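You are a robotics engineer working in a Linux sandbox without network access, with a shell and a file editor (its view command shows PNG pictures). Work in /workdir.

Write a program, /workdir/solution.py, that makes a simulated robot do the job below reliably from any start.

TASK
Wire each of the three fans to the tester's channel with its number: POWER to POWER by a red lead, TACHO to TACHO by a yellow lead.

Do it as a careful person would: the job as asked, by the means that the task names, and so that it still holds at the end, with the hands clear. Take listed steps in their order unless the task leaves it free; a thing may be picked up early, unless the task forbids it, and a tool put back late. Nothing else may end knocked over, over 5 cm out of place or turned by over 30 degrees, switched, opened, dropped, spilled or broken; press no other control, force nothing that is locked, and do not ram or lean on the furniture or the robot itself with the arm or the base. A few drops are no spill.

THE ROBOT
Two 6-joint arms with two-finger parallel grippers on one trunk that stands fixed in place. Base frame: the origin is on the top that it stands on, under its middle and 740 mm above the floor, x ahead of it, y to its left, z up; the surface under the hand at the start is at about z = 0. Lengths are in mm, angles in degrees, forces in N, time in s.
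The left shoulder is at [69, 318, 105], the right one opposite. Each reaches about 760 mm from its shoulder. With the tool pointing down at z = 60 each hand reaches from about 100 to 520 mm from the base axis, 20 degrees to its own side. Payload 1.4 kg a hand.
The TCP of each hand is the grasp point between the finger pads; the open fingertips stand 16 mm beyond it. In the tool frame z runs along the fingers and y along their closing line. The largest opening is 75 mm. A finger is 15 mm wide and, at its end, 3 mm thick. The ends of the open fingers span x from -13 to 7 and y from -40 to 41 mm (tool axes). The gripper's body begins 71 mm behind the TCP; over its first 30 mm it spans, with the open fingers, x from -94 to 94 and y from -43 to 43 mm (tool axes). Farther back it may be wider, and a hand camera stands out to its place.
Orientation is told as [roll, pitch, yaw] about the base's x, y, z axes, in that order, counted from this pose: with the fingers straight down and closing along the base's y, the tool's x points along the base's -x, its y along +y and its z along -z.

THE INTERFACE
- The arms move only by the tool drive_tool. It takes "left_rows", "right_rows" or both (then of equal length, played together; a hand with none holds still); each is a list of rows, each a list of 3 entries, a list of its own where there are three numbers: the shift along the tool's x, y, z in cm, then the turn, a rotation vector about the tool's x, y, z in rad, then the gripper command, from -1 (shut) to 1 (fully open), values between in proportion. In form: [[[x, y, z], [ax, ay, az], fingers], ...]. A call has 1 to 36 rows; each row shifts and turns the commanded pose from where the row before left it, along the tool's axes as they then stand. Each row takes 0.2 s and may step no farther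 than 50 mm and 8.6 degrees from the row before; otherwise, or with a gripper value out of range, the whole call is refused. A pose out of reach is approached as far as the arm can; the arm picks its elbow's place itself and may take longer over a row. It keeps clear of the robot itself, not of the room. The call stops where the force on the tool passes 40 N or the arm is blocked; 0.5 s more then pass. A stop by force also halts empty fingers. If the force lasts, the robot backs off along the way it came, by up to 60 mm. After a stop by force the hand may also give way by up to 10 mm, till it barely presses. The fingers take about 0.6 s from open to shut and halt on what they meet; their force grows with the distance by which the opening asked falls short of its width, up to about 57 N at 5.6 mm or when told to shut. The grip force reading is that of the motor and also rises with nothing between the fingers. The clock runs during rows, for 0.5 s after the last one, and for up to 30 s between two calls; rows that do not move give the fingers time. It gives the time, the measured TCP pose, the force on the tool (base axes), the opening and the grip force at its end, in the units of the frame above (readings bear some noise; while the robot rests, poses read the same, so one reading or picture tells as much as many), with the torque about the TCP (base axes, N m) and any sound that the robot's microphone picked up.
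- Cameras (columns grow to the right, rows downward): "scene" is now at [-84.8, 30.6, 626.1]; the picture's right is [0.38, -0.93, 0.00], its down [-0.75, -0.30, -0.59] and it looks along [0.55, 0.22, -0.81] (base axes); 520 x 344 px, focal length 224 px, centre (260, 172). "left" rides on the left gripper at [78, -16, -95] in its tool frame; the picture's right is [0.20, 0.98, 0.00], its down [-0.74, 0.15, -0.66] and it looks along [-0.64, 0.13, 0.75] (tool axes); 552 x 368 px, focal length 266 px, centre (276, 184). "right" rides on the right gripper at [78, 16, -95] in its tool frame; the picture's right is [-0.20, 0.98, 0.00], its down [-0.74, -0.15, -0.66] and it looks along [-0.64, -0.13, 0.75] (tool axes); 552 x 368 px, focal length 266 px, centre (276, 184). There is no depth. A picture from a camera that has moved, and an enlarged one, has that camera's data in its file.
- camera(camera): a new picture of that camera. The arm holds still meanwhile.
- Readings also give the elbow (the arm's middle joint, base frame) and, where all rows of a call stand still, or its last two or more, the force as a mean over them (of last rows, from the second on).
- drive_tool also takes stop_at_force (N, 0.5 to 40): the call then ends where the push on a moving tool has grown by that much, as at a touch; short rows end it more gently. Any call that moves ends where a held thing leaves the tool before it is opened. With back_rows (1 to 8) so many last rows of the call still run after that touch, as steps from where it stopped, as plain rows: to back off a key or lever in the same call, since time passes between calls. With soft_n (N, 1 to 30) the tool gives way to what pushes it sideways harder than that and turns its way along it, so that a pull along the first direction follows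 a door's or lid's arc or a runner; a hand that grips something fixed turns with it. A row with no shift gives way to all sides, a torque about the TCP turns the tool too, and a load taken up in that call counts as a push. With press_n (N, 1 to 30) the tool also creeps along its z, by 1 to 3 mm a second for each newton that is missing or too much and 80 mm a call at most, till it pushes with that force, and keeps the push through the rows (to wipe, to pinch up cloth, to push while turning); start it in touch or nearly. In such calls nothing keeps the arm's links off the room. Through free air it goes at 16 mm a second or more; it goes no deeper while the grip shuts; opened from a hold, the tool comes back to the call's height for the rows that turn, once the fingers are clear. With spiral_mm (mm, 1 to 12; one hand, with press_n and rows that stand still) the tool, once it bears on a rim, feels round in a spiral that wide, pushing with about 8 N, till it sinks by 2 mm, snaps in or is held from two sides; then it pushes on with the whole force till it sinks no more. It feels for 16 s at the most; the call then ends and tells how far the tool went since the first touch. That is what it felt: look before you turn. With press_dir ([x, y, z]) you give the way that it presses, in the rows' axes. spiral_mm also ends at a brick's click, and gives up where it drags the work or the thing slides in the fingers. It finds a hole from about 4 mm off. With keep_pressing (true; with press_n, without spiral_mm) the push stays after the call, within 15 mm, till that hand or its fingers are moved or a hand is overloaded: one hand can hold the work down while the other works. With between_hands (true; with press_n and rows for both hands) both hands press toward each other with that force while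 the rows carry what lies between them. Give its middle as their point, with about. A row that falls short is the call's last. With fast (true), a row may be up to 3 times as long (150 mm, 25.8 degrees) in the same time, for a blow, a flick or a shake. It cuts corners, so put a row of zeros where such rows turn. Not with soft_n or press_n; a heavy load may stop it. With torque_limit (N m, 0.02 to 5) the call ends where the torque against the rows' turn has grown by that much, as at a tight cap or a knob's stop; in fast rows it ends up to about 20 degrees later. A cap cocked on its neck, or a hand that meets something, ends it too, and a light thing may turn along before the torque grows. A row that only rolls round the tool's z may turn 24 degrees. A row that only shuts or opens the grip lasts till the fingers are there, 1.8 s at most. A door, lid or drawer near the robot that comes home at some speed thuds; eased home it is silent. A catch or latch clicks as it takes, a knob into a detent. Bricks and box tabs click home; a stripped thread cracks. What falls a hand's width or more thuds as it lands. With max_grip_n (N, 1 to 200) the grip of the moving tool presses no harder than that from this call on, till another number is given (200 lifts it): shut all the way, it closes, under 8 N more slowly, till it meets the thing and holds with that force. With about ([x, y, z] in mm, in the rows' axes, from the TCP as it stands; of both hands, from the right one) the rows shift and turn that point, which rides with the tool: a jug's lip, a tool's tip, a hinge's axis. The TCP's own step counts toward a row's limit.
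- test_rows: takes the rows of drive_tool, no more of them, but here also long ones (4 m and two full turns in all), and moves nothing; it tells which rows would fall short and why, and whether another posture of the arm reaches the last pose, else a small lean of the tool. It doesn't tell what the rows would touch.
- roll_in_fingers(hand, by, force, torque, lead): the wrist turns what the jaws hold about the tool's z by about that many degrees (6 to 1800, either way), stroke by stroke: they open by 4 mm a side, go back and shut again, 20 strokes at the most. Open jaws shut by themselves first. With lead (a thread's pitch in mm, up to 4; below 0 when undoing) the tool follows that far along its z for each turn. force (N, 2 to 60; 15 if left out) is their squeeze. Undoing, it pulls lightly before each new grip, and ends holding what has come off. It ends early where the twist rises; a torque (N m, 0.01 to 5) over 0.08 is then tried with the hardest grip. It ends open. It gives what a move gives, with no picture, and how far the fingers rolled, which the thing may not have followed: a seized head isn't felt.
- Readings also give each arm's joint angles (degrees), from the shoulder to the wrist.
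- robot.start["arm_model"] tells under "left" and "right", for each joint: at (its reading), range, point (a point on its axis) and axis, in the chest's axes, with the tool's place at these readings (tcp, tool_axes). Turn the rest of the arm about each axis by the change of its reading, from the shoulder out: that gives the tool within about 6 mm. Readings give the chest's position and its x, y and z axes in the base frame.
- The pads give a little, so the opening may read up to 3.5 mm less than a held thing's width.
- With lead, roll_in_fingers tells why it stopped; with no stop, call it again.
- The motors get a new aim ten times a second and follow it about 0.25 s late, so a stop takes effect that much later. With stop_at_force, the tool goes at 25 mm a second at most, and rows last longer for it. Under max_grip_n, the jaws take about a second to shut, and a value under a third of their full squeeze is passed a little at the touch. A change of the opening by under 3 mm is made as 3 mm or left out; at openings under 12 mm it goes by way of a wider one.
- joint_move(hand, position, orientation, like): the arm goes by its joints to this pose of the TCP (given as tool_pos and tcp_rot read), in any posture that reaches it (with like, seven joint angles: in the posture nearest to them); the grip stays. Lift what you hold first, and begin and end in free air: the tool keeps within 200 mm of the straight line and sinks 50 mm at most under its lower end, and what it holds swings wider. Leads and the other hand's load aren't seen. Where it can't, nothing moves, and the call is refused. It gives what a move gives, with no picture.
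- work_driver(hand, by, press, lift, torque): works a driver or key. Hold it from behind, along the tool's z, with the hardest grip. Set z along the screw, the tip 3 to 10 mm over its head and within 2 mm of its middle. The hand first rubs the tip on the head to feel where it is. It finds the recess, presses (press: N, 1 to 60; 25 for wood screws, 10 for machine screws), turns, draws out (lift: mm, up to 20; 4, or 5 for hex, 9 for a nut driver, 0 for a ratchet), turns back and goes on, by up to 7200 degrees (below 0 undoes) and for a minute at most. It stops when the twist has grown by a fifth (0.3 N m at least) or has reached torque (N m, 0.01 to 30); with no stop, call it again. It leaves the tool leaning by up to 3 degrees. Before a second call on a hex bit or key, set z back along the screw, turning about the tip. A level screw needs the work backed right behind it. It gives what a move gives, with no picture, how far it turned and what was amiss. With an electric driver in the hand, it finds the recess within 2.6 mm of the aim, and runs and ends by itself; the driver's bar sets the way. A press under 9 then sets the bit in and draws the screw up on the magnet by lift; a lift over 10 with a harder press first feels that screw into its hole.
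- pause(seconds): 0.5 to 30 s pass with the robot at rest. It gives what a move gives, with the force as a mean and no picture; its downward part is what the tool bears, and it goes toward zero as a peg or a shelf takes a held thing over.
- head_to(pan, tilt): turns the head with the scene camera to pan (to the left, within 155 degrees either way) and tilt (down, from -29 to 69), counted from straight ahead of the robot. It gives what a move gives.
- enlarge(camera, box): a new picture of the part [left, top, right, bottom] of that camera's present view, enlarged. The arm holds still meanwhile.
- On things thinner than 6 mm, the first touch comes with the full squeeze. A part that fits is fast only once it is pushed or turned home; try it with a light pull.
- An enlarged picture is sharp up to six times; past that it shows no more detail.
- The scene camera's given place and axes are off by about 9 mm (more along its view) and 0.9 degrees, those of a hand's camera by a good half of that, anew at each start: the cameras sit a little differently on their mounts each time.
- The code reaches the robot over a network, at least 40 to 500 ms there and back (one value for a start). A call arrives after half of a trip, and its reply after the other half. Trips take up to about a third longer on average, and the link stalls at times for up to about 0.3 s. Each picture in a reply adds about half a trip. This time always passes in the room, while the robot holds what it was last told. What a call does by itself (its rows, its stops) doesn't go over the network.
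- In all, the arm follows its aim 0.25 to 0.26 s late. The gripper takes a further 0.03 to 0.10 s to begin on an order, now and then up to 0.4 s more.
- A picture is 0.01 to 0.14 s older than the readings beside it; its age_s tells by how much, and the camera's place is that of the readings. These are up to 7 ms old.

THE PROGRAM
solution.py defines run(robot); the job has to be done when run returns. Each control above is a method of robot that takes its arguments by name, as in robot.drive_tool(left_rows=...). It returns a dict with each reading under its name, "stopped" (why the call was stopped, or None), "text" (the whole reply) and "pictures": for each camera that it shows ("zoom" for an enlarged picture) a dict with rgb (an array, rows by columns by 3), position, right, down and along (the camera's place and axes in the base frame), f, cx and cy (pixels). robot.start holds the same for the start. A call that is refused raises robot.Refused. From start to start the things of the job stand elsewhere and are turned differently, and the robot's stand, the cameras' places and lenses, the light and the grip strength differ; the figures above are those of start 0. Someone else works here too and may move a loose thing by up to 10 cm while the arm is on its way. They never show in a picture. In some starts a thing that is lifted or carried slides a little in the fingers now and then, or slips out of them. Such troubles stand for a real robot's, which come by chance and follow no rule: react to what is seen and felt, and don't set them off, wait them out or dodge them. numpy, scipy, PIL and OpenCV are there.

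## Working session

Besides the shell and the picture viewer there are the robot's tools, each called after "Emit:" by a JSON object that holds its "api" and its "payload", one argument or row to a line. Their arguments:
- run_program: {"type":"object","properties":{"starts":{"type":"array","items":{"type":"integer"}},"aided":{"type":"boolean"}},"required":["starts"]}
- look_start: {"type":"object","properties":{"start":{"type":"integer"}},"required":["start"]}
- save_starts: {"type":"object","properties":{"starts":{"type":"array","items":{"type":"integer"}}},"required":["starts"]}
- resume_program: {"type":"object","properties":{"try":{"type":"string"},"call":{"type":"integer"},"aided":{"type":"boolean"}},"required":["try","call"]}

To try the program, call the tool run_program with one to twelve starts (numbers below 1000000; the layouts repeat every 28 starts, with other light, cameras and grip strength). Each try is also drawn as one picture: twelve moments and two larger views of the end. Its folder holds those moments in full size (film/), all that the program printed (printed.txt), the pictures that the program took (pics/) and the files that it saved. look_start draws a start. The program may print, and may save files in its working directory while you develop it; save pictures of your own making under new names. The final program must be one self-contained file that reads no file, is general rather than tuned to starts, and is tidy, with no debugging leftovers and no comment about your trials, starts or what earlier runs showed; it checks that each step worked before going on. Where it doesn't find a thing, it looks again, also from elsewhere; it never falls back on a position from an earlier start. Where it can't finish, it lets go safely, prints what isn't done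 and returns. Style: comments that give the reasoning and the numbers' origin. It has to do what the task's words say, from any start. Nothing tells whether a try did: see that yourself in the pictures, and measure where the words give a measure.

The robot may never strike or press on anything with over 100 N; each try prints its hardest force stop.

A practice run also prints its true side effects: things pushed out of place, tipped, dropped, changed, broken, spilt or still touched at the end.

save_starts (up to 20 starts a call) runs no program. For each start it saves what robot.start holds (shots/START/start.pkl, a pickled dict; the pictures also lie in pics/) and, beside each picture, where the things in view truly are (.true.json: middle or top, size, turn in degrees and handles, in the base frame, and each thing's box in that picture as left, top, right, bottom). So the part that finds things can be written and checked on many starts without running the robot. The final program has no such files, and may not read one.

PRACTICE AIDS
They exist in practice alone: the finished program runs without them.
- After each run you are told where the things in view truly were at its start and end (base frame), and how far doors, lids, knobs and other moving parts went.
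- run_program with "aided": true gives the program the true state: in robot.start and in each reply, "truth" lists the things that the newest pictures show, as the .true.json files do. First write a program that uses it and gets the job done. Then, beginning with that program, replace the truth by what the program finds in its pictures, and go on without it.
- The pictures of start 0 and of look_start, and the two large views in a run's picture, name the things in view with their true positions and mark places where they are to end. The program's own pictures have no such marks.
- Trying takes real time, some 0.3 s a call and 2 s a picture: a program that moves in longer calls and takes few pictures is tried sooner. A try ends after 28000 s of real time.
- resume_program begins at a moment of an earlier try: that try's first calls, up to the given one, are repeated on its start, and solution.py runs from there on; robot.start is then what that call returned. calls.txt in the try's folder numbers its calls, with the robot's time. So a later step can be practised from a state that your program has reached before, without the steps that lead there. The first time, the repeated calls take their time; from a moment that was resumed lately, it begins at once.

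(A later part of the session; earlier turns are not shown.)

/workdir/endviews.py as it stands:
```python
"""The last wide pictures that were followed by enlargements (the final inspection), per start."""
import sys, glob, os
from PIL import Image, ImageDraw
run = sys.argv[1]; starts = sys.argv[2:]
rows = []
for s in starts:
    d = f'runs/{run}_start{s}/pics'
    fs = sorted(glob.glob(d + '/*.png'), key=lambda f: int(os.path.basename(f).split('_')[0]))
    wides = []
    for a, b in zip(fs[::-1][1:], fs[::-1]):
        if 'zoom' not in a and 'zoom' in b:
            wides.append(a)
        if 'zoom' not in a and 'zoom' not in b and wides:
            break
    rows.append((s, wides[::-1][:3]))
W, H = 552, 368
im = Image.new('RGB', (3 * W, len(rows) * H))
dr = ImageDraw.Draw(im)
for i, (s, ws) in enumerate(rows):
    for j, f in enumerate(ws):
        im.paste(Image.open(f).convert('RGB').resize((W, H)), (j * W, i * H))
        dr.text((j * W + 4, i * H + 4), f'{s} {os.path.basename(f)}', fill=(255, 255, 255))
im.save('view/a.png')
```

View /workdir/view/a.png

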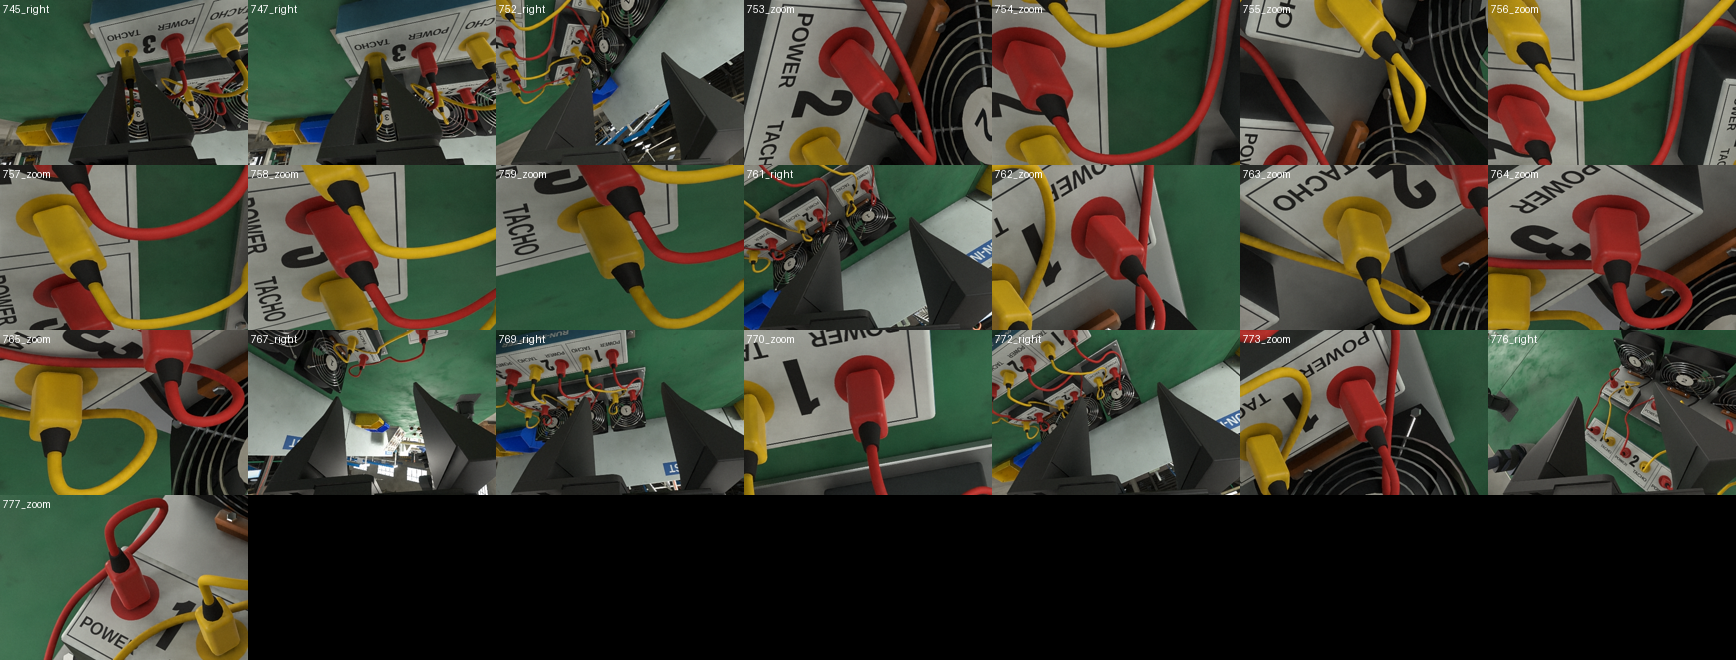

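Emit:
{"api": "run_program", "payload": {
  "starts": [1024,1025,1026,1027,2017,2018,2020,2025,2033,2037,2039,2042]
}}

```text
start 1024: the program ran to its end; ended at 1270 s after 658 calls; force stops 0; side effects: none; picture: runs/052_start1024/film.png
truly, at the start (base frame, mm): red test lead middle [215.0, 90.0, 3.0]; red plug middle [220.0, -14.0, 7.0], turned -64.0 degrees; red plug middle [266.0, 0.0, 7.0], turned -63.0 degrees; red test lead middle [285.0, -647.0, 3.0]; red plug middle [274.0, -545.0, 7.0], turned -93.0 degrees; red plug middle [321.0, -550.0, 7.0], turned -80.0 degrees; red test lead middle [457.0, 41.0, 3.0]; red plug middle [448.0, -61.0, 7.0], turned -59.0 degrees; red plug middle [496.0, -54.0, 7.0], turned -12.0 degrees; yellow test lead middle [178.0, -596.0, 3.0]; yellow plug middle [174.0, -491.0, 7.0], turned -99.0 degrees; yellow plug middle [221.0, -500.0, 7.0], turned -107.0 degrees; yellow test lead middle [386.0, 114.0, 3.0]; yellow plug middle [359.0, 13.0, 7.0], turned -100.0 degrees; yellow plug middle [401.0, 9.0, 7.0], turned -102.0 degrees; yellow test lead middle [490.0, -649.0, 3.0]
truly, at the end (base frame, mm): red test lead middle [369.0, -252.0, 79.0]; red plug middle [416.0, -279.0, 60.0], turned 150.0 degrees; red test lead middle [371.0, -422.0, 74.0]; red plug middle [417.0, -414.0, 60.0], turned 30.0 degrees; red test lead middle [371.0, -143.0, 70.0]; red plug middle [418.0, -144.0, 60.0], turned 152.0 degrees; red plug middle [277.0, -179.0, 59.0], turned -89.0 degrees; yellow test lead middle [375.0, -192.0, 76.0]; yellow plug middle [417.0, -196.0, 57.0], turned 150.0 degrees; yellow test lead middle [368.0, -467.0, 64.0]; yellow plug middle [417.0, -466.0, 57.0], turned 29.0 degrees
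All twelve plugs have snapped home.

start 1025: the program ran to its end; ended at 1366 s after 666 calls; force stops 1, the hardest at 40 N; side effects: none; picture: runs/052_start1025/film.png
truly, at the start (base frame, mm): red test lead middle [131.0, 41.0, 3.0]; red plug middle [171.0, -54.0, 7.0], turned -43.0 degrees; red plug middle [210.0, -26.0, 7.0], turned -43.0 degrees; red test lead middle [623.0, -424.0, 3.0]; red plug middle [545.0, -357.0, 7.0], turned -50.0 degrees; red plug middle [584.0, -328.0, 7.0], turned -37.0 degrees; red test lead middle [250.0, 213.0, 3.0]; red plug middle [302.0, 123.0, 7.0], turned -37.0 degrees; red plug middle [337.0, 156.0, 7.0], turned -36.0 degrees; yellow test lead middle [465.0, -557.0, 3.0]; yellow plug middle [410.0, -468.0, 7.0], turned -70.0 degrees; yellow plug middle [456.0, -453.0, 7.0], turned -77.0 degrees; yellow test lead middle [191.0, 111.0, 3.0]; yellow plug middle [238.0, 16.0, 7.0], turned -45.0 degrees; yellow plug middle [275.0, 47.0, 7.0], turned -60.0 degrees; yellow test lead middle [723.0, -354.0, 3.0]
truly, at the end (base frame, mm): red test lead middle [363.0, -118.0, 85.0]; red plug middle [322.0, -213.0, 60.0], turned -135.0 degrees; red plug middle [421.0, -115.0, 60.0], turned -164.0 degrees; red test lead middle [488.0, -242.0, 78.0]; red plug middle [516.0, -210.0, 60.0], turned 65.0 degrees; red plug middle [393.0, -284.0, 60.0], turned -135.0 degrees; red test lead middle [295.0, -50.0, 70.0]; red plug middle [327.0, -19.0, 60.0], turned -164.0 degrees; red plug middle [252.0, -143.0, 59.0], turned -45.0 degrees; yellow test lead middle [441.0, -200.0, 75.0]; yellow plug middle [359.0, -250.0, 57.0], turned -135.0 degrees; yellow test lead middle [329.0, -83.0, 74.0]; yellow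 plug middle [363.0, -56.0, 57.0], turned -165.0 degrees; yellow plug middle [289.0, -179.0, 57.0], turned 46.0 degrees; yellow test lead middle [520.0, -270.0, 83.0]; yellow plug middle [554.0, -247.0, 57.0], turned 32.0 degrees
yellow lead 3: the arm was stopped on its way
All twelve plugs have snapped home.

start 1026: the program ran to its end; ended at 1402 s after 682 calls; force stops 0; side effects: none; picture: runs/052_start1026/film.png
truly, at the start (base frame, mm): red test lead middle [206.0, 446.0, 3.0]; red plug middle [150.0, 360.0, 7.0], turned -99.0 degrees; red plug middle [195.0, 344.0, 7.0], turned -99.0 degrees; red test lead middle [409.0, -151.0, 3.0]; red plug middle [360.0, -60.0, 7.0], turned -71.0 degrees; red plug middle [407.0, -48.0, 7.0], turned -58.0 degrees; red test lead middle [544.0, 545.0, 3.0]; red plug middle [538.0, 441.0, 7.0], turned -69.0 degrees; yellow test lead middle [213.0, -142.0, 3.0]; yellow plug middle [257.0, -46.0, 7.0], turned -126.0 degrees; yellow plug middle [294.0, -76.0, 7.0], turned -133.0 degrees; yellow test lead middle [405.0, 521.0, 3.0]; yellow plug middle [328.0, 449.0, 7.0], turned -119.0 degrees; yellow plug middle [368.0, 422.0, 7.0], turned -134.0 degrees; yellow test lead middle [537.0, -162.0, 3.0]; yellow plug middle [531.0, -57.0, 7.0], turned -98.0 degrees
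truly, at the end (base frame, mm): red test lead middle [368.0, 243.0, 71.0]; red plug middle [416.0, 221.0, 60.0], turned 150.0 degrees; red plug middle [276.0, 221.0, 59.0], turned 0.0 degrees; red test lead middle [372.0, 79.0, 75.0]; red plug middle [417.0, 87.0, 60.0], turned 29.0 degrees; red plug middle [278.0, 121.0, 60.0], turned 179.0 degrees; red test lead middle [366.0, 361.0, 66.0]; red plug middle [418.0, 356.0, 60.0], turned 151.0 degrees; red plug middle [276.0, 321.0, 60.0], turned -70.0 degrees; yellow test lead middle [370.0, 147.0, 78.0]; yellow plug middle [417.0, 169.0, 57.0], turned 30.0 degrees; yellow plug middle [277.0, 169.0, 57.0], turned 180.0 degrees; yellow test lead middle [374.0, 307.0, 75.0]; yellow plug middle [417.0, 304.0, 57.0], turned 149.0 degrees; yellow plug middle [277.0, 269.0, 57.0], turned 0.0 degrees; yellow test lead middle [374.0, 33.0, 81.0]
All twelve plugs have snapped home.

start 1027: the program ran to its end; ended at 1404 s after 674 calls; force stops 1, the hardest at 40 N; side effects: none; picture: runs/052_start1027/film.png
truly, at the start (base frame, mm): red test lead middle [140.0, 81.0, 4.0]; red plug middle [138.0, -22.0, 7.0], turned -24.0 degrees; red plug middle [184.0, -12.0, 7.0], turned 74.0 degrees; red test lead middle [627.0, -415.0, 3.0]; red plug middle [544.0, -353.0, 7.0], turned -46.0 degrees; red plug middle [581.0, -322.0, 7.0], turned -33.0 degrees; red test lead middle [228.0, 217.0, 3.0]; red plug middle [272.0, 123.0, 7.0], turned -41.0 degrees; red plug middle [310.0, 153.0, 7.0], turned -41.0 degrees; yellow test lead middle [456.0, -520.0, 3.0]; yellow plug middle [384.0, -443.0, 7.0], turned -58.0 degrees; yellow plug middle [426.0, -419.0, 7.0], turned -66.0 degrees; yellow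 test lead middle [155.0, 103.0, 5.0]; yellow plug middle [220.0, 18.0, 7.0], turned -39.0 degrees; yellow plug middle [248.0, 57.0, 7.0], turned -101.0 degrees; yellow test lead middle [721.0, -346.0, 3.0]
truly, at the end (base frame, mm): red test lead middle [372.0, -132.0, 73.0]; red plug middle [421.0, -115.0, 60.0], turned -165.0 degrees; red plug middle [322.0, -214.0, 59.0], turned 45.0 degrees; red test lead middle [489.0, -247.0, 75.0]; red plug middle [517.0, -210.0, 59.0], turned 74.0 degrees; red plug middle [394.0, -284.0, 60.0], turned -136.0 degrees; red test lead middle [303.0, -51.0, 78.0]; red plug middle [327.0, -19.0, 60.0], turned -164.0 degrees; red plug middle [251.0, -143.0, 60.0], turned -45.0 degrees; yellow test lead middle [440.0, -198.0, 71.0]; yellow plug middle [458.0, -151.0, 57.0], turned 73.0 degrees; yellow plug middle [359.0, -250.0, 57.0], turned -135.0 degrees; yellow test lead middle [314.0, -83.0, 73.0]; yellow plug middle [289.0, -179.0, 57.0], turned 137.0 degrees; yellow plug middle [363.0, -56.0, 57.0], turned -162.0 degrees; yellow test lead middle [521.0, -268.0, 80.0]
yellow lead 1: the yellow plug isn't where it was seen
yellow lead 2: the yellow plug isn't where it was seen
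yellow lead 3: the arm was stopped
yellow lead 3: missed the yellow cord
All twelve plugs have snapped home.

start 2017: the program ran to its end; ended at 1377 s after 664 calls; force stops 1, the hardest at 40 N; side effects: none; picture: runs/052_start2017/film.png
truly, at the start (base frame, mm): red test lead middle [283.0, 603.0, 3.0]; red plug middle [263.0, 501.0, 7.0], turned -77.0 degrees; red plug middle [311.0, 503.0, 7.0], turned -77.0 degrees; red test lead middle [428.0, -173.0, 3.0]; red plug middle [371.0, -88.0, 7.0], turned -71.0 degrees; red plug middle [416.0, -71.0, 7.0], turned -31.0 degrees; red test lead middle [523.0, 589.0, 3.0]; red plug middle [498.0, 488.0, 7.0], turned -80.0 degrees; red plug middle [546.0, 488.0, 7.0], turned -80.0 degrees; yellow test lead middle [205.0, -162.0, 3.0]; yellow plug middle [202.0, -57.0, 7.0], turned -100.0 degrees; yellow plug middle [249.0, -67.0, 7.0], turned -107.0 degrees; yellow test lead middle [404.0, 528.0, 3.0]; yellow plug middle [376.0, 426.0, 7.0], turned -87.0 degrees; yellow plug middle [424.0, 424.0, 7.0], turned 88.0 degrees; yellow test lead middle [486.0, -129.0, 3.0]
truly, at the end (base frame, mm): red test lead middle [370.0, 243.0, 74.0]; red plug middle [416.0, 221.0, 60.0], turned 150.0 degrees; red plug middle [277.0, 221.0, 59.0], turned 0.0 degrees; red test lead middle [372.0, 79.0, 74.0]; red plug middle [417.0, 86.0, 59.0], turned 28.0 degrees; red plug middle [277.0, 121.0, 60.0], turned 178.0 degrees; red test lead middle [377.0, 350.0, 77.0]; red plug middle [418.0, 356.0, 60.0], turned 151.0 degrees; red plug middle [276.0, 321.0, 59.0], turned -80.0 degrees; yellow test lead middle [371.0, 142.0, 79.0]; yellow plug middle [417.0, 169.0, 57.0], turned 27.0 degrees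; yellow plug middle [277.0, 169.0, 57.0], turned 179.0 degrees; yellow test lead middle [375.0, 308.0, 75.0]; yellow plug middle [417.0, 304.0, 57.0], turned 149.0 degrees; yellow plug middle [277.0, 269.0, 57.0], turned 0.0 degrees; yellow test lead middle [353.0, 42.0, 78.0]
All twelve plugs have snapped home.

start 2018: the program ran to its end; ended at 2917 s after 1393 calls; force stops 0; side effects: none; picture: runs/052_start2018/film.png
truly, at the start (base frame, mm): red test lead middle [278.0, 516.0, 3.0]; red plug middle [242.0, 419.0, 7.0], turned -87.0 degrees; red plug middle [290.0, 413.0, 7.0], turned -86.0 degrees; red test lead middle [418.0, -211.0, 3.0]; red plug middle [376.0, -117.0, 7.0], turned -75.0 degrees; red plug middle [424.0, -108.0, 7.0], turned -62.0 degrees; red test lead middle [491.0, 561.0, 3.0]; yellow test lead middle [235.0, -179.0, 3.0]; yellow plug middle [201.0, -79.0, 7.0], turned -82.0 degrees; yellow plug middle [248.0, -74.0, 7.0], turned -90.0 degrees; yellow test lead middle [327.0, 603.0, 3.0]; yellow plug middle [340.0, 498.0, 7.0], turned -64.0 degrees; yellow plug middle [385.0, 514.0, 7.0], turned -79.0 degrees; yellow test lead middle [597.0, -138.0, 3.0]; yellow plug middle [552.0, -46.0, 7.0], turned -71.0 degrees; yellow plug middle [598.0, -31.0, 7.0], turned 92.0 degrees
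truly, at the end (base frame, mm): red test lead middle [351.0, 199.0, 107.0]; red plug middle [417.0, 221.0, 59.0], turned -120.0 degrees; red plug middle [277.0, 221.0, 59.0], turned 90.0 degrees; red test lead middle [367.0, 73.0, 76.0]; red plug middle [277.0, 121.0, 60.0], turned 89.0 degrees; red plug middle [416.0, 86.0, 60.0], turned 28.0 degrees; red test lead middle [340.0, 363.0, 71.0]; red plug middle [418.0, 356.0, 60.0], turned 148.0 degrees; red plug middle [277.0, 321.0, 59.0], turned 17.0 degrees; yellow test lead middle [372.0, 144.0, 78.0]; yellow plug middle [417.0, 169.0, 57.0], turned 29.0 degrees; yellow plug middle [277.0, 169.0, 57.0], turned 179.0 degrees; yellow test lead middle [367.0, 318.0, 62.0]; yellow plug middle [417.0, 304.0, 57.0], turned 155.0 degrees; yellow plug middle [277.0, 269.0, 57.0], turned 2.0 degrees; yellow test lead middle [352.0, 40.0, 92.0]
red lead 2: missed the red plug
red lead 2: the arm was stopped
red lead 2: the red plug isn't where it was seen
red lead 2: no way to grip the red plug
red lead 2: the red plug isn't where it was seen
red lead 2: no way to grip the red plug
red lead 2: no way to grip the red plug
red lead 2: the arm was stopped on its way
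red lead 2: the arm was stopped on its way
red lead 2: missed the red plug
red lead 2: the arm was stopped
red lead 2: the arm was stopped
red lead 2: the red plug isn't where it was seen
red lead 1: missed the red plug
red lead 1: missed the red plug
All twelve plugs have snapped home.

start 2020: the program ran to its end; ended at 1186 s after 646 calls; force stops 0; side effects: none; picture: runs/052_start2020/film.png
truly, at the start (base frame, mm): red test lead middle [127.0, 548.0, 3.0]; red plug middle [90.0, 451.0, 7.0], turned -87.0 degrees; red plug middle [138.0, 445.0, 7.0], turned -86.0 degrees; red test lead middle [303.0, -116.0, 3.0]; red plug middle [282.0, -15.0, 7.0], turned -88.0 degrees; red plug middle [330.0, -17.0, 7.0], turned -75.0 degrees; red test lead middle [465.0, 561.0, 3.0]; yellow test lead middle [157.0, -106.0, 3.0]; yellow plug middle [131.0, -4.0, 7.0], turned -87.0 degrees; yellow plug middle [179.0, -3.0, 7.0], turned -95.0 degrees; yellow test lead middle [354.0, 652.0, 3.0]; yellow plug middle [294.0, 565.0, 7.0], turned -106.0 degrees; yellow test lead middle [469.0, -102.0, 3.0]; yellow plug middle [490.0, 2.0, 7.0], turned -113.0 degrees; yellow plug middle [533.0, -18.0, 7.0], turned -120.0 degrees; yellow run-in bench bin middle [655.0, -340.0, 50.0], turned -93.0 degrees
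truly, at the end (base frame, mm): red test lead middle [317.0, 294.0, 71.0]; red plug middle [366.0, 271.0, 60.0], turned 151.0 degrees; red plug middle [227.0, 271.0, 59.0], turned 20.0 degrees; red test lead middle [319.0, 128.0, 74.0]; red plug middle [367.0, 136.0, 59.0], turned 29.0 degrees; red plug middle [227.0, 171.0, 60.0], turned 179.0 degrees; yellow test lead middle [321.0, 200.0, 72.0]; yellow plug middle [367.0, 219.0, 57.0], turned 30.0 degrees; yellow plug middle [227.0, 219.0, 57.0], turned 180.0 degrees; yellow test lead middle [325.0, 351.0, 77.0]; yellow plug middle [367.0, 354.0, 57.0], turned 151.0 degrees; yellow plug middle [227.0, 319.0, 57.0], turned -38.0 degrees; yellow test lead middle [324.0, 112.0, 90.0]; yellow plug middle [367.0, 84.0, 57.0], turned 29.0 degrees; yellow plug middle [227.0, 119.0, 57.0], turned -90.0 degrees
All twelve plugs have snapped home.

start 2025: the program ran to its end; ended at 1880 s after 815 calls; force stops 0; side effects: none; picture: runs/052_start2025/film.png
truly, at the start (base frame, mm): red test lead middle [108.0, 33.0, 3.0]; red plug middle [132.0, -67.0, 7.0], turned -58.0 degrees; red plug middle [175.0, -46.0, 7.0], turned -48.0 degrees; red test lead middle [573.0, -458.0, 3.0]; red plug middle [528.0, -367.0, 7.0], turned -58.0 degrees; red plug middle [574.0, -353.0, 7.0], turned 85.0 degrees; red test lead middle [339.0, 168.0, 3.0]; red plug middle [422.0, 106.0, 7.0], turned -13.0 degrees; red plug middle [441.0, 151.0, 7.0], turned -12.0 degrees; yellow test lead middle [562.0, -562.0, 3.0]; yellow plug middle [474.0, -503.0, 7.0], turned -34.0 degrees; yellow plug middle [509.0, -472.0, 7.0], turned -43.0 degrees; yellow test lead middle [94.0, 80.0, 4.0]; yellow plug middle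 [180.0, 22.0, 7.0], turned -5.0 degrees; yellow plug middle [201.0, 64.0, 7.0], turned 63.0 degrees; yellow test lead middle [667.0, -365.0, 3.0]
truly, at the end (base frame, mm): red test lead middle [377.0, -128.0, 73.0]; red plug middle [322.0, -213.0, 59.0], turned 135.0 degrees; red plug middle [421.0, -115.0, 60.0], turned -165.0 degrees; red test lead middle [489.0, -248.0, 75.0]; red plug middle [517.0, -210.0, 60.0], turned 64.0 degrees; red plug middle [394.0, -284.0, 60.0], turned -135.0 degrees; red test lead middle [283.0, -50.0, 67.0]; red plug middle [251.0, -143.0, 60.0], turned 135.0 degrees; red plug middle [326.0, -19.0, 60.0], turned -164.0 degrees; yellow test lead middle [451.0, -211.0, 106.0]; yellow plug middle [458.0, -151.0, 57.0], turned 74.0 degrees; yellow plug middle [359.0, -250.0, 57.0], turned -135.0 degrees; yellow test lead middle [301.0, -83.0, 74.0]; yellow plug middle [288.0, -180.0, 57.0], turned -135.0 degrees; yellow plug middle [363.0, -56.0, 58.0], turned -72.0 degrees; yellow test lead middle [515.0, -257.0, 85.0]
All twelve plugs have snapped home.

start 2033: the program ran to its end; ended at 1461 s after 646 calls; force stops 0; side effects: none; picture: runs/052_start2033/film.png
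truly, at the start (base frame, mm): red test lead middle [131.0, 41.0, 3.0]; red plug middle [171.0, -54.0, 7.0], turned -43.0 degrees; red plug middle [210.0, -26.0, 7.0], turned -43.0 degrees; red test lead middle [623.0, -424.0, 3.0]; red plug middle [545.0, -357.0, 7.0], turned -50.0 degrees; red plug middle [584.0, -328.0, 7.0], turned -37.0 degrees; red test lead middle [250.0, 213.0, 3.0]; red plug middle [302.0, 123.0, 7.0], turned -37.0 degrees; red plug middle [337.0, 156.0, 7.0], turned -36.0 degrees; yellow test lead middle [465.0, -557.0, 3.0]; yellow plug middle [410.0, -468.0, 7.0], turned -70.0 degrees; yellow plug middle [456.0, -453.0, 7.0], turned -77.0 degrees; yellow test lead middle [191.0, 111.0, 3.0]; yellow plug middle [238.0, 16.0, 7.0], turned -45.0 degrees; yellow plug middle [275.0, 47.0, 7.0], turned -60.0 degrees; yellow test lead middle [723.0, -354.0, 3.0]
truly, at the end (base frame, mm): red test lead middle [376.0, -130.0, 69.0]; red test lead middle [485.0, -238.0, 105.0]; red plug middle [517.0, -209.0, 60.0], turned 45.0 degrees; red plug middle [394.0, -283.0, 60.0], turned -45.0 degrees; red test lead middle [293.0, -50.0, 69.0]; red plug middle [327.0, -19.0, 60.0], turned -164.0 degrees; red plug middle [251.0, -143.0, 60.0], turned -44.0 degrees; yellow test lead middle [441.0, -201.0, 78.0]; yellow test lead middle [329.0, -83.0, 74.0]; yellow plug middle [363.0, -56.0, 57.0], turned -166.0 degrees; yellow test lead middle [526.0, -280.0, 82.0]; yellow plug middle [554.0, -247.0, 57.0], turned -65.0 degrees
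All twelve plugs have snapped home.

start 2037: the program ran to its end; ended at 1552 s after 765 calls; force stops 0; side effects: none; picture: runs/052_start2037/film.png
truly, at the start (base frame, mm): red test lead middle [195.0, 570.0, 3.0]; red plug middle [135.0, 485.0, 7.0], turned -102.0 degrees; red plug middle [180.0, 468.0, 7.0], turned -101.0 degrees; red test lead middle [276.0, -130.0, 3.0]; red plug middle [274.0, -27.0, 7.0], turned -98.0 degrees; red plug middle [321.0, -37.0, 7.0], turned -85.0 degrees; red test lead middle [438.0, 537.0, 4.0]; red plug middle [434.0, 437.0, 7.0], turned -44.0 degrees; red plug middle [478.0, 440.0, 7.0], turned 50.0 degrees; yellow test lead middle [120.0, -64.0, 3.0]; yellow plug middle [139.0, 40.0, 7.0], turned -112.0 degrees; yellow plug middle [183.0, 20.0, 7.0], turned -119.0 degrees; yellow test lead middle [377.0, 532.0, 4.0]; yellow plug middle [319.0, 445.0, 7.0], turned 166.0 degrees; yellow plug middle [362.0, 426.0, 7.0], turned -144.0 degrees; yellow test lead middle [420.0, -246.0, 3.0]
truly, at the end (base frame, mm): red test lead middle [368.0, 243.0, 70.0]; red plug middle [416.0, 221.0, 60.0], turned 151.0 degrees; red plug middle [277.0, 221.0, 59.0], turned -1.0 degrees; red test lead middle [370.0, 78.0, 74.0]; red plug middle [418.0, 86.0, 60.0], turned 30.0 degrees; red plug middle [277.0, 121.0, 59.0], turned 179.0 degrees; red test lead middle [370.0, 316.0, 85.0]; red plug middle [418.0, 356.0, 60.0], turned -28.0 degrees; red plug middle [277.0, 321.0, 59.0], turned 151.0 degrees; yellow test lead middle [374.0, 132.0, 87.0]; yellow plug middle [277.0, 169.0, 57.0], turned 0.0 degrees; yellow plug middle [417.0, 169.0, 57.0], turned 29.0 degrees; yellow test lead middle [371.0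, 313.0, 74.0]; yellow plug middle [417.0, 304.0, 57.0], turned 150.0 degrees; yellow plug middle [277.0, 269.0, 57.0], turned 10.0 degrees; yellow test lead middle [358.0, 37.0, 74.0]
red lead 1: the red plug isn't where it was seen
red lead 1: missed the red plug
red lead 1: the red plug isn't where it was seen
red lead 1: the red plug isn't where it was seen
red lead 1: the red plug isn't where it was seen
All twelve plugs have snapped home.

start 2039: the program ran to its end; ended at 1276 s after 693 calls; force stops 0; side effects: none; picture: runs/052_start2039/film.png
truly, at the start (base frame, mm): red test lead middle [318.0, 77.0, 3.0]; red plug middle [263.0, -13.0, 7.0], turned 4.0 degrees; red plug middle [310.0, -25.0, 7.0], turned -90.0 degrees; red test lead middle [357.0, -716.0, 3.0]; red plug middle [337.0, -615.0, 7.0], turned -88.0 degrees; red test lead middle [424.0, 50.0, 3.0]; red plug middle [464.0, -45.0, 7.0], turned -54.0 degrees; red plug middle [503.0, -16.0, 7.0], turned -12.0 degrees; yellow test lead middle [248.0, -704.0, 3.0]; yellow plug middle [225.0, -601.0, 7.0], turned -89.0 degrees; yellow plug middle [273.0, -602.0, 7.0], turned -97.0 degrees; yellow test lead middle [373.0, 105.0, 6.0]; yellow plug middle [351.0, 1.0, 7.0], turned -89.0 degrees; yellow plug middle [398.0, 2.0, 7.0], turned -95.0 degrees; yellow test lead middle [520.0, -668.0, 3.0]; yellow plug middle [481.0, -570.0, 7.0], turned -80.0 degrees
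truly, at the end (base frame, mm): red test lead middle [371.0, -255.0, 79.0]; red test lead middle [371.0, -422.0, 73.0]; red plug middle [418.0, -414.0, 60.0], turned 31.0 degrees; red test lead middle [372.0, -144.0, 72.0]; red plug middle [276.0, -179.0, 60.0], turned -89.0 degrees; yellow test lead middle [372.0, -351.0, 74.0]; yellow test lead middle [373.0, -190.0, 74.0]; yellow plug middle [277.0, -231.0, 57.0], turned 2.0 degrees; yellow test lead middle [377.0, -435.0, 85.0]; yellow plug middle [417.0, -466.0, 58.0], turned 39.0 degrees
All twelve plugs have snapped home.

start 2042: the program ran to its end; ended at 1467 s after 741 calls; force stops 0; side effects: none; picture: runs/052_start2042/film.png
truly, at the start (base frame, mm): red test lead middle [274.0, 566.0, 3.0]; red plug middle [208.0, 491.0, 7.0], turned -122.0 degrees; red plug middle [247.0, 463.0, 7.0], turned 75.0 degrees; red test lead middle [401.0, -212.0, 3.0]; red plug middle [375.0, -112.0, 7.0], turned -85.0 degrees; red plug middle [423.0, -111.0, 7.0], turned -72.0 degrees; red test lead middle [597.0, 484.0, 3.0]; red plug middle [573.0, 383.0, 7.0], turned -80.0 degrees; red plug middle [621.0, 384.0, 7.0], turned -79.0 degrees; yellow test lead middle [196.0, -170.0, 3.0]; yellow plug middle [193.0, -65.0, 7.0], turned -100.0 degrees; yellow plug middle [240.0, -75.0, 7.0], turned -107.0 degrees; yellow test lead middle [330.0, 570.0, 5.0]; yellow plug middle [303.0, 467.0, 7.0], turned -47.0 degrees; yellow plug middle [349.0, 467.0, 7.0], turned -20.0 degrees; yellow test lead middle [531.0, -162.0, 3.0]
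truly, at the end (base frame, mm): red test lead middle [368.0, 243.0, 70.0]; red plug middle [416.0, 221.0, 60.0], turned 151.0 degrees; red plug middle [277.0, 221.0, 59.0], turned -1.0 degrees; red test lead middle [361.0, 65.0, 91.0]; red plug middle [417.0, 86.0, 60.0], turned 29.0 degrees; red plug middle [277.0, 121.0, 59.0], turned -180.0 degrees; red test lead middle [376.0, 351.0, 82.0]; red plug middle [418.0, 356.0, 60.0], turned 151.0 degrees; yellow test lead middle [371.0, 147.0, 75.0]; yellow plug middle [417.0, 169.0, 57.0], turned 29.0 degrees; yellow plug middle [277.0, 169.0, 57.0], turned 179.0 degrees; yellow test lead middle [374.0, 309.0, 75.0]; yellow plug middle [417.0, 304.0, 57.0], turned 150.0 degrees; yellow plug middle [277.0, 269.0, 57.0], turned 0.0 degrees; yellow test lead middle [373.0, 28.0, 80.0]; yellow plug middle [277.0, 69.0, 57.0], turned 89.0 degrees
All twelve plugs have snapped home.
```

```bash
cd /workdir; python3 endviews.py 052 2018 2037 2025 2033; cp view/a.png view/b.png; python3 endviews.py 052 1024 1025 1026 1027; cp view/a.png view/c.png; python3 endviews.py 052 2017 2020 2039 2042
```

```text
(no output)
```

View /workdir/view/b.png

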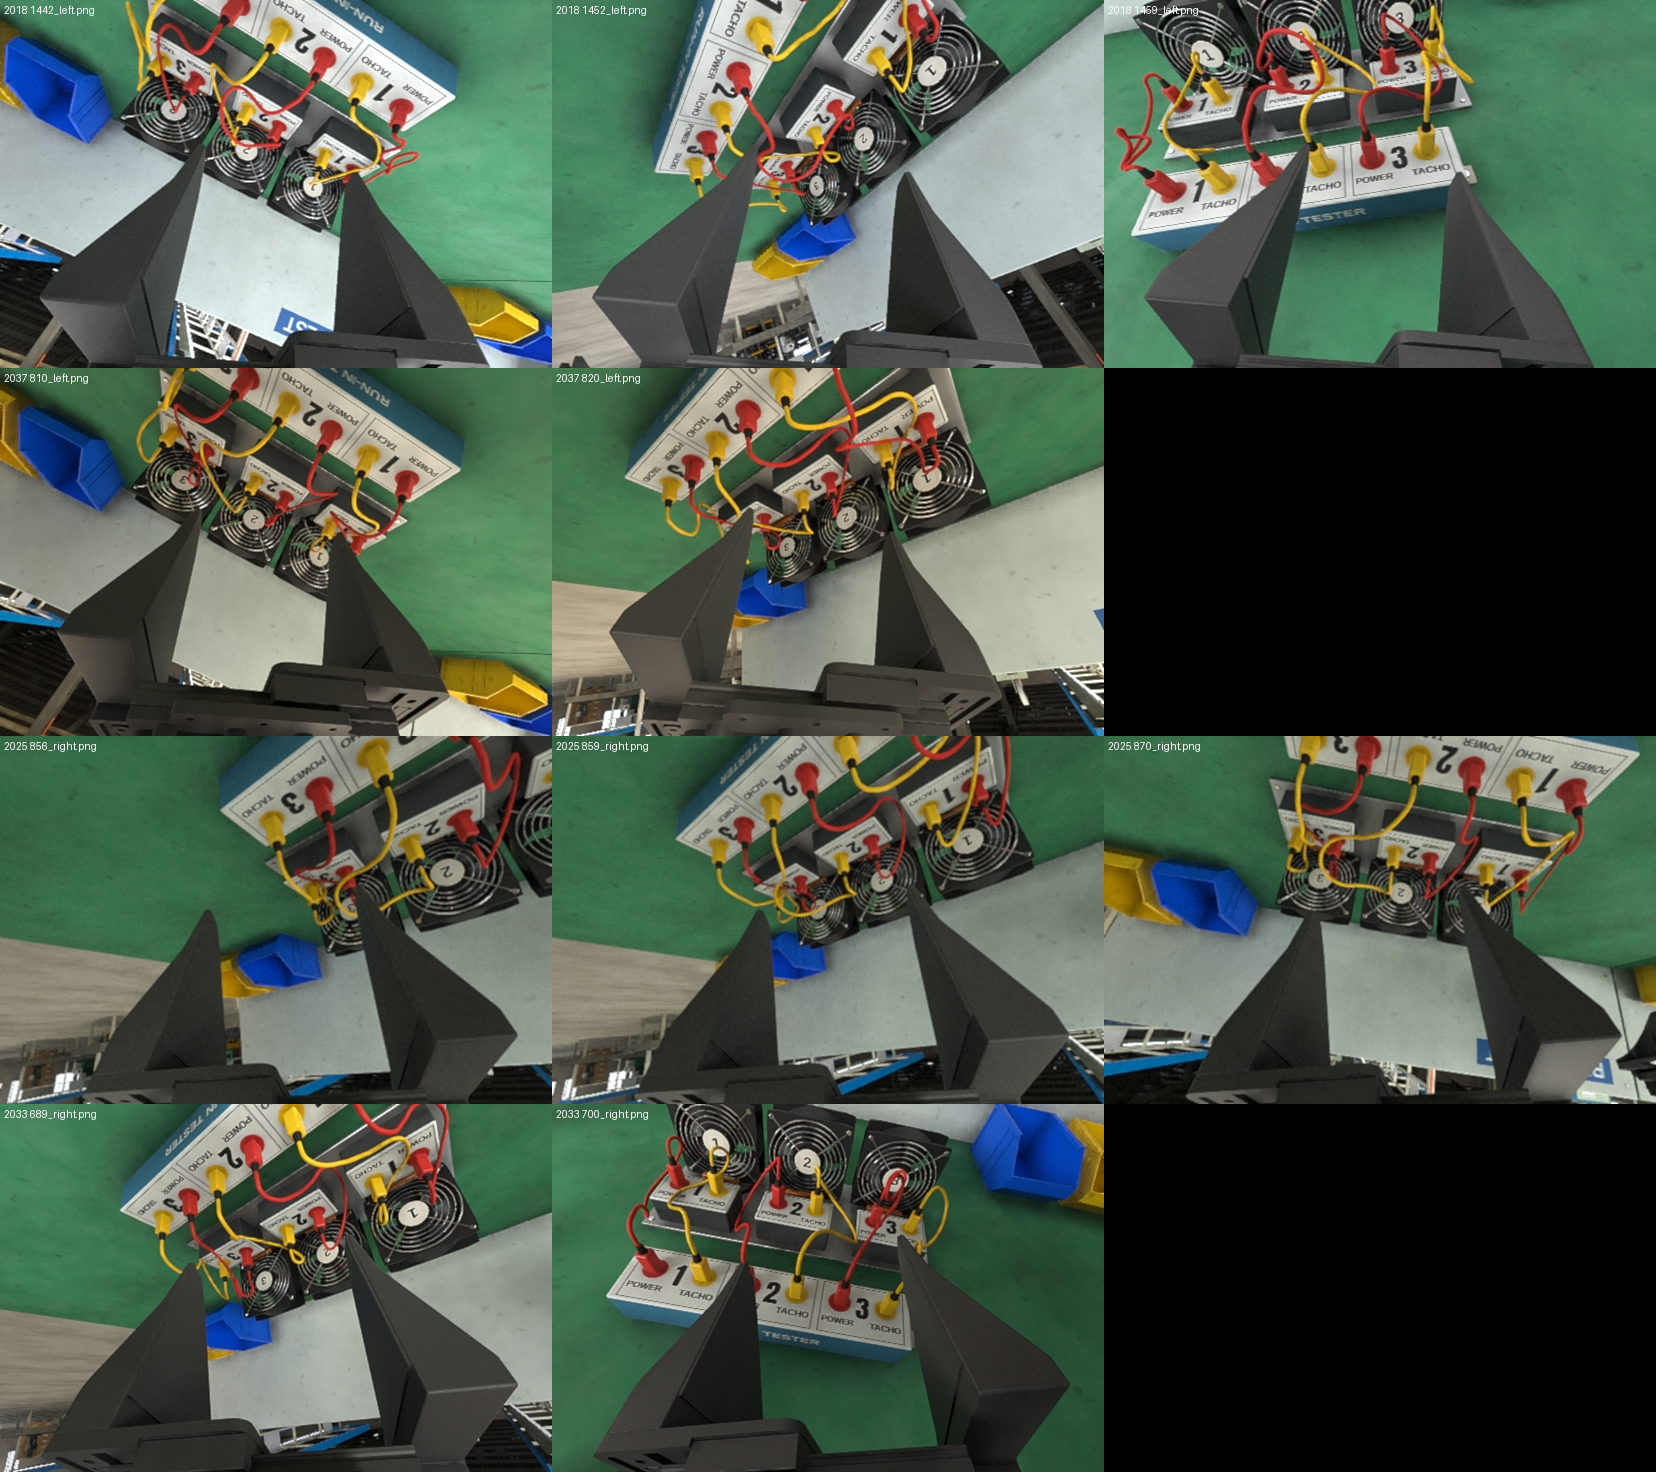

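View /workdir/view/c.png

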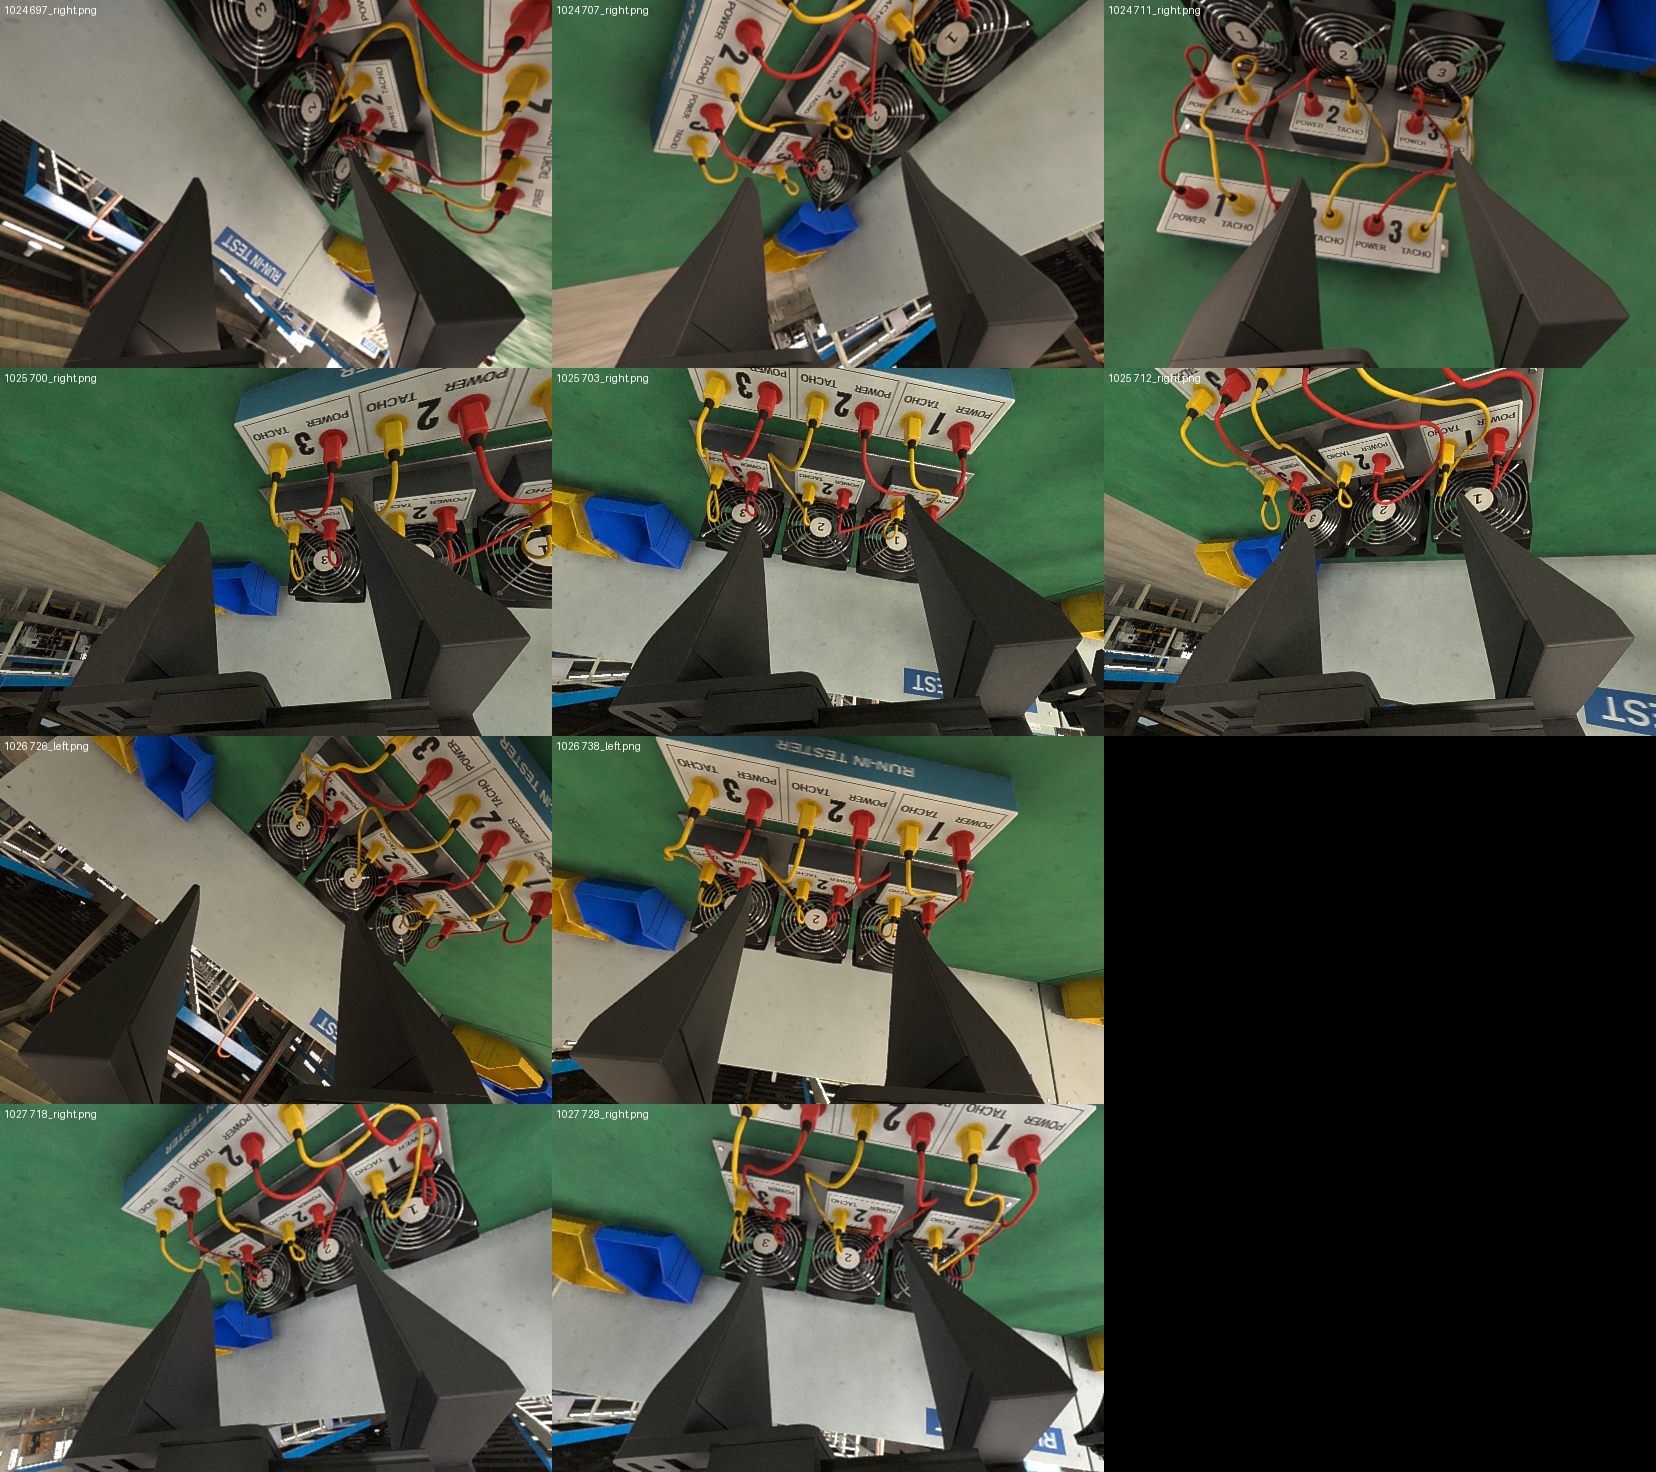

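View /workdir/view/a.png

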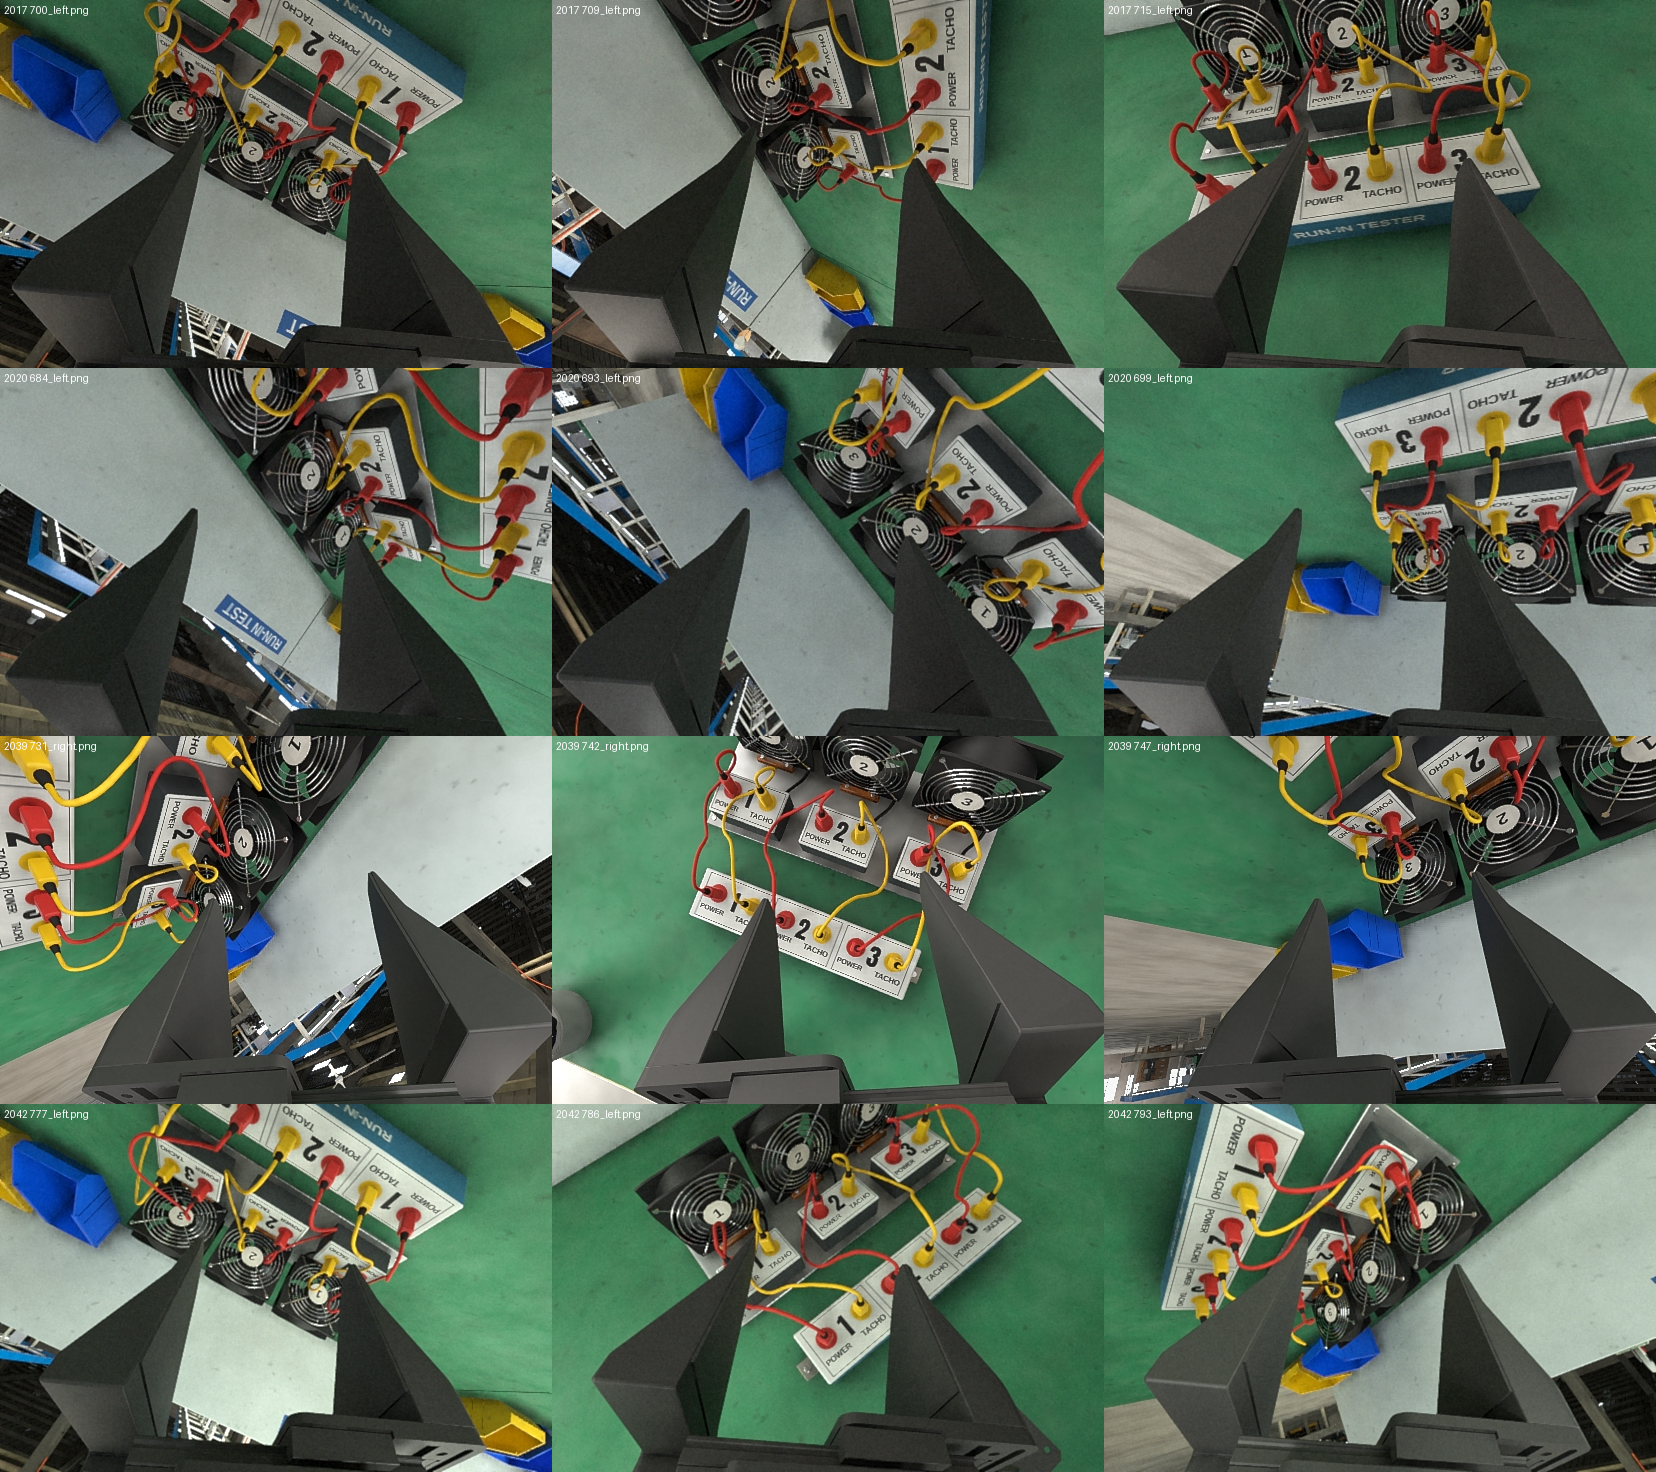

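```bash
cd /workdir; md5sum solution.py runs/05[012]_start*/solution.py | cut -c1-32 | sort | uniq -c
n=0; for d in runs/05[012]_start*; do c=$(grep -c " lead [123]: " $d/printed.txt); [ $c -gt 0 ] && n=$((n+1)); done; echo "tries with setbacks: $n"
cat runs/05[012]_start*/printed.txt | sed -E 's/^(red|yellow) lead [123]: //; s/(red|yellow) //' | sort | uniq -c | sort -rn
for p in "missed" "was stopped" "isn't where"; do echo "$p: $(grep -l "$p" runs/05[012]_start*/printed.txt | wc -l)"; done
grep -n -i -E "open\(|pickle|truth|\btrial|\bdebug|TODO|import os" solution.py
```

```text
     37 b150657faa83b53025232492c9b59d07
tries with setbacks: 19
     36 All twelve plugs have snapped home.
     17 the plug isn't where it was seen
     17 missed the plug
      8 the arm was stopped
      7 missed the cord
      6 the arm was stopped on its way
      6 no way to grip the plug
      2 the cord isn't where it was expected
      1 lost sight of the plug in the fingers
missed: 15
was stopped: 9
isn't where: 9
```

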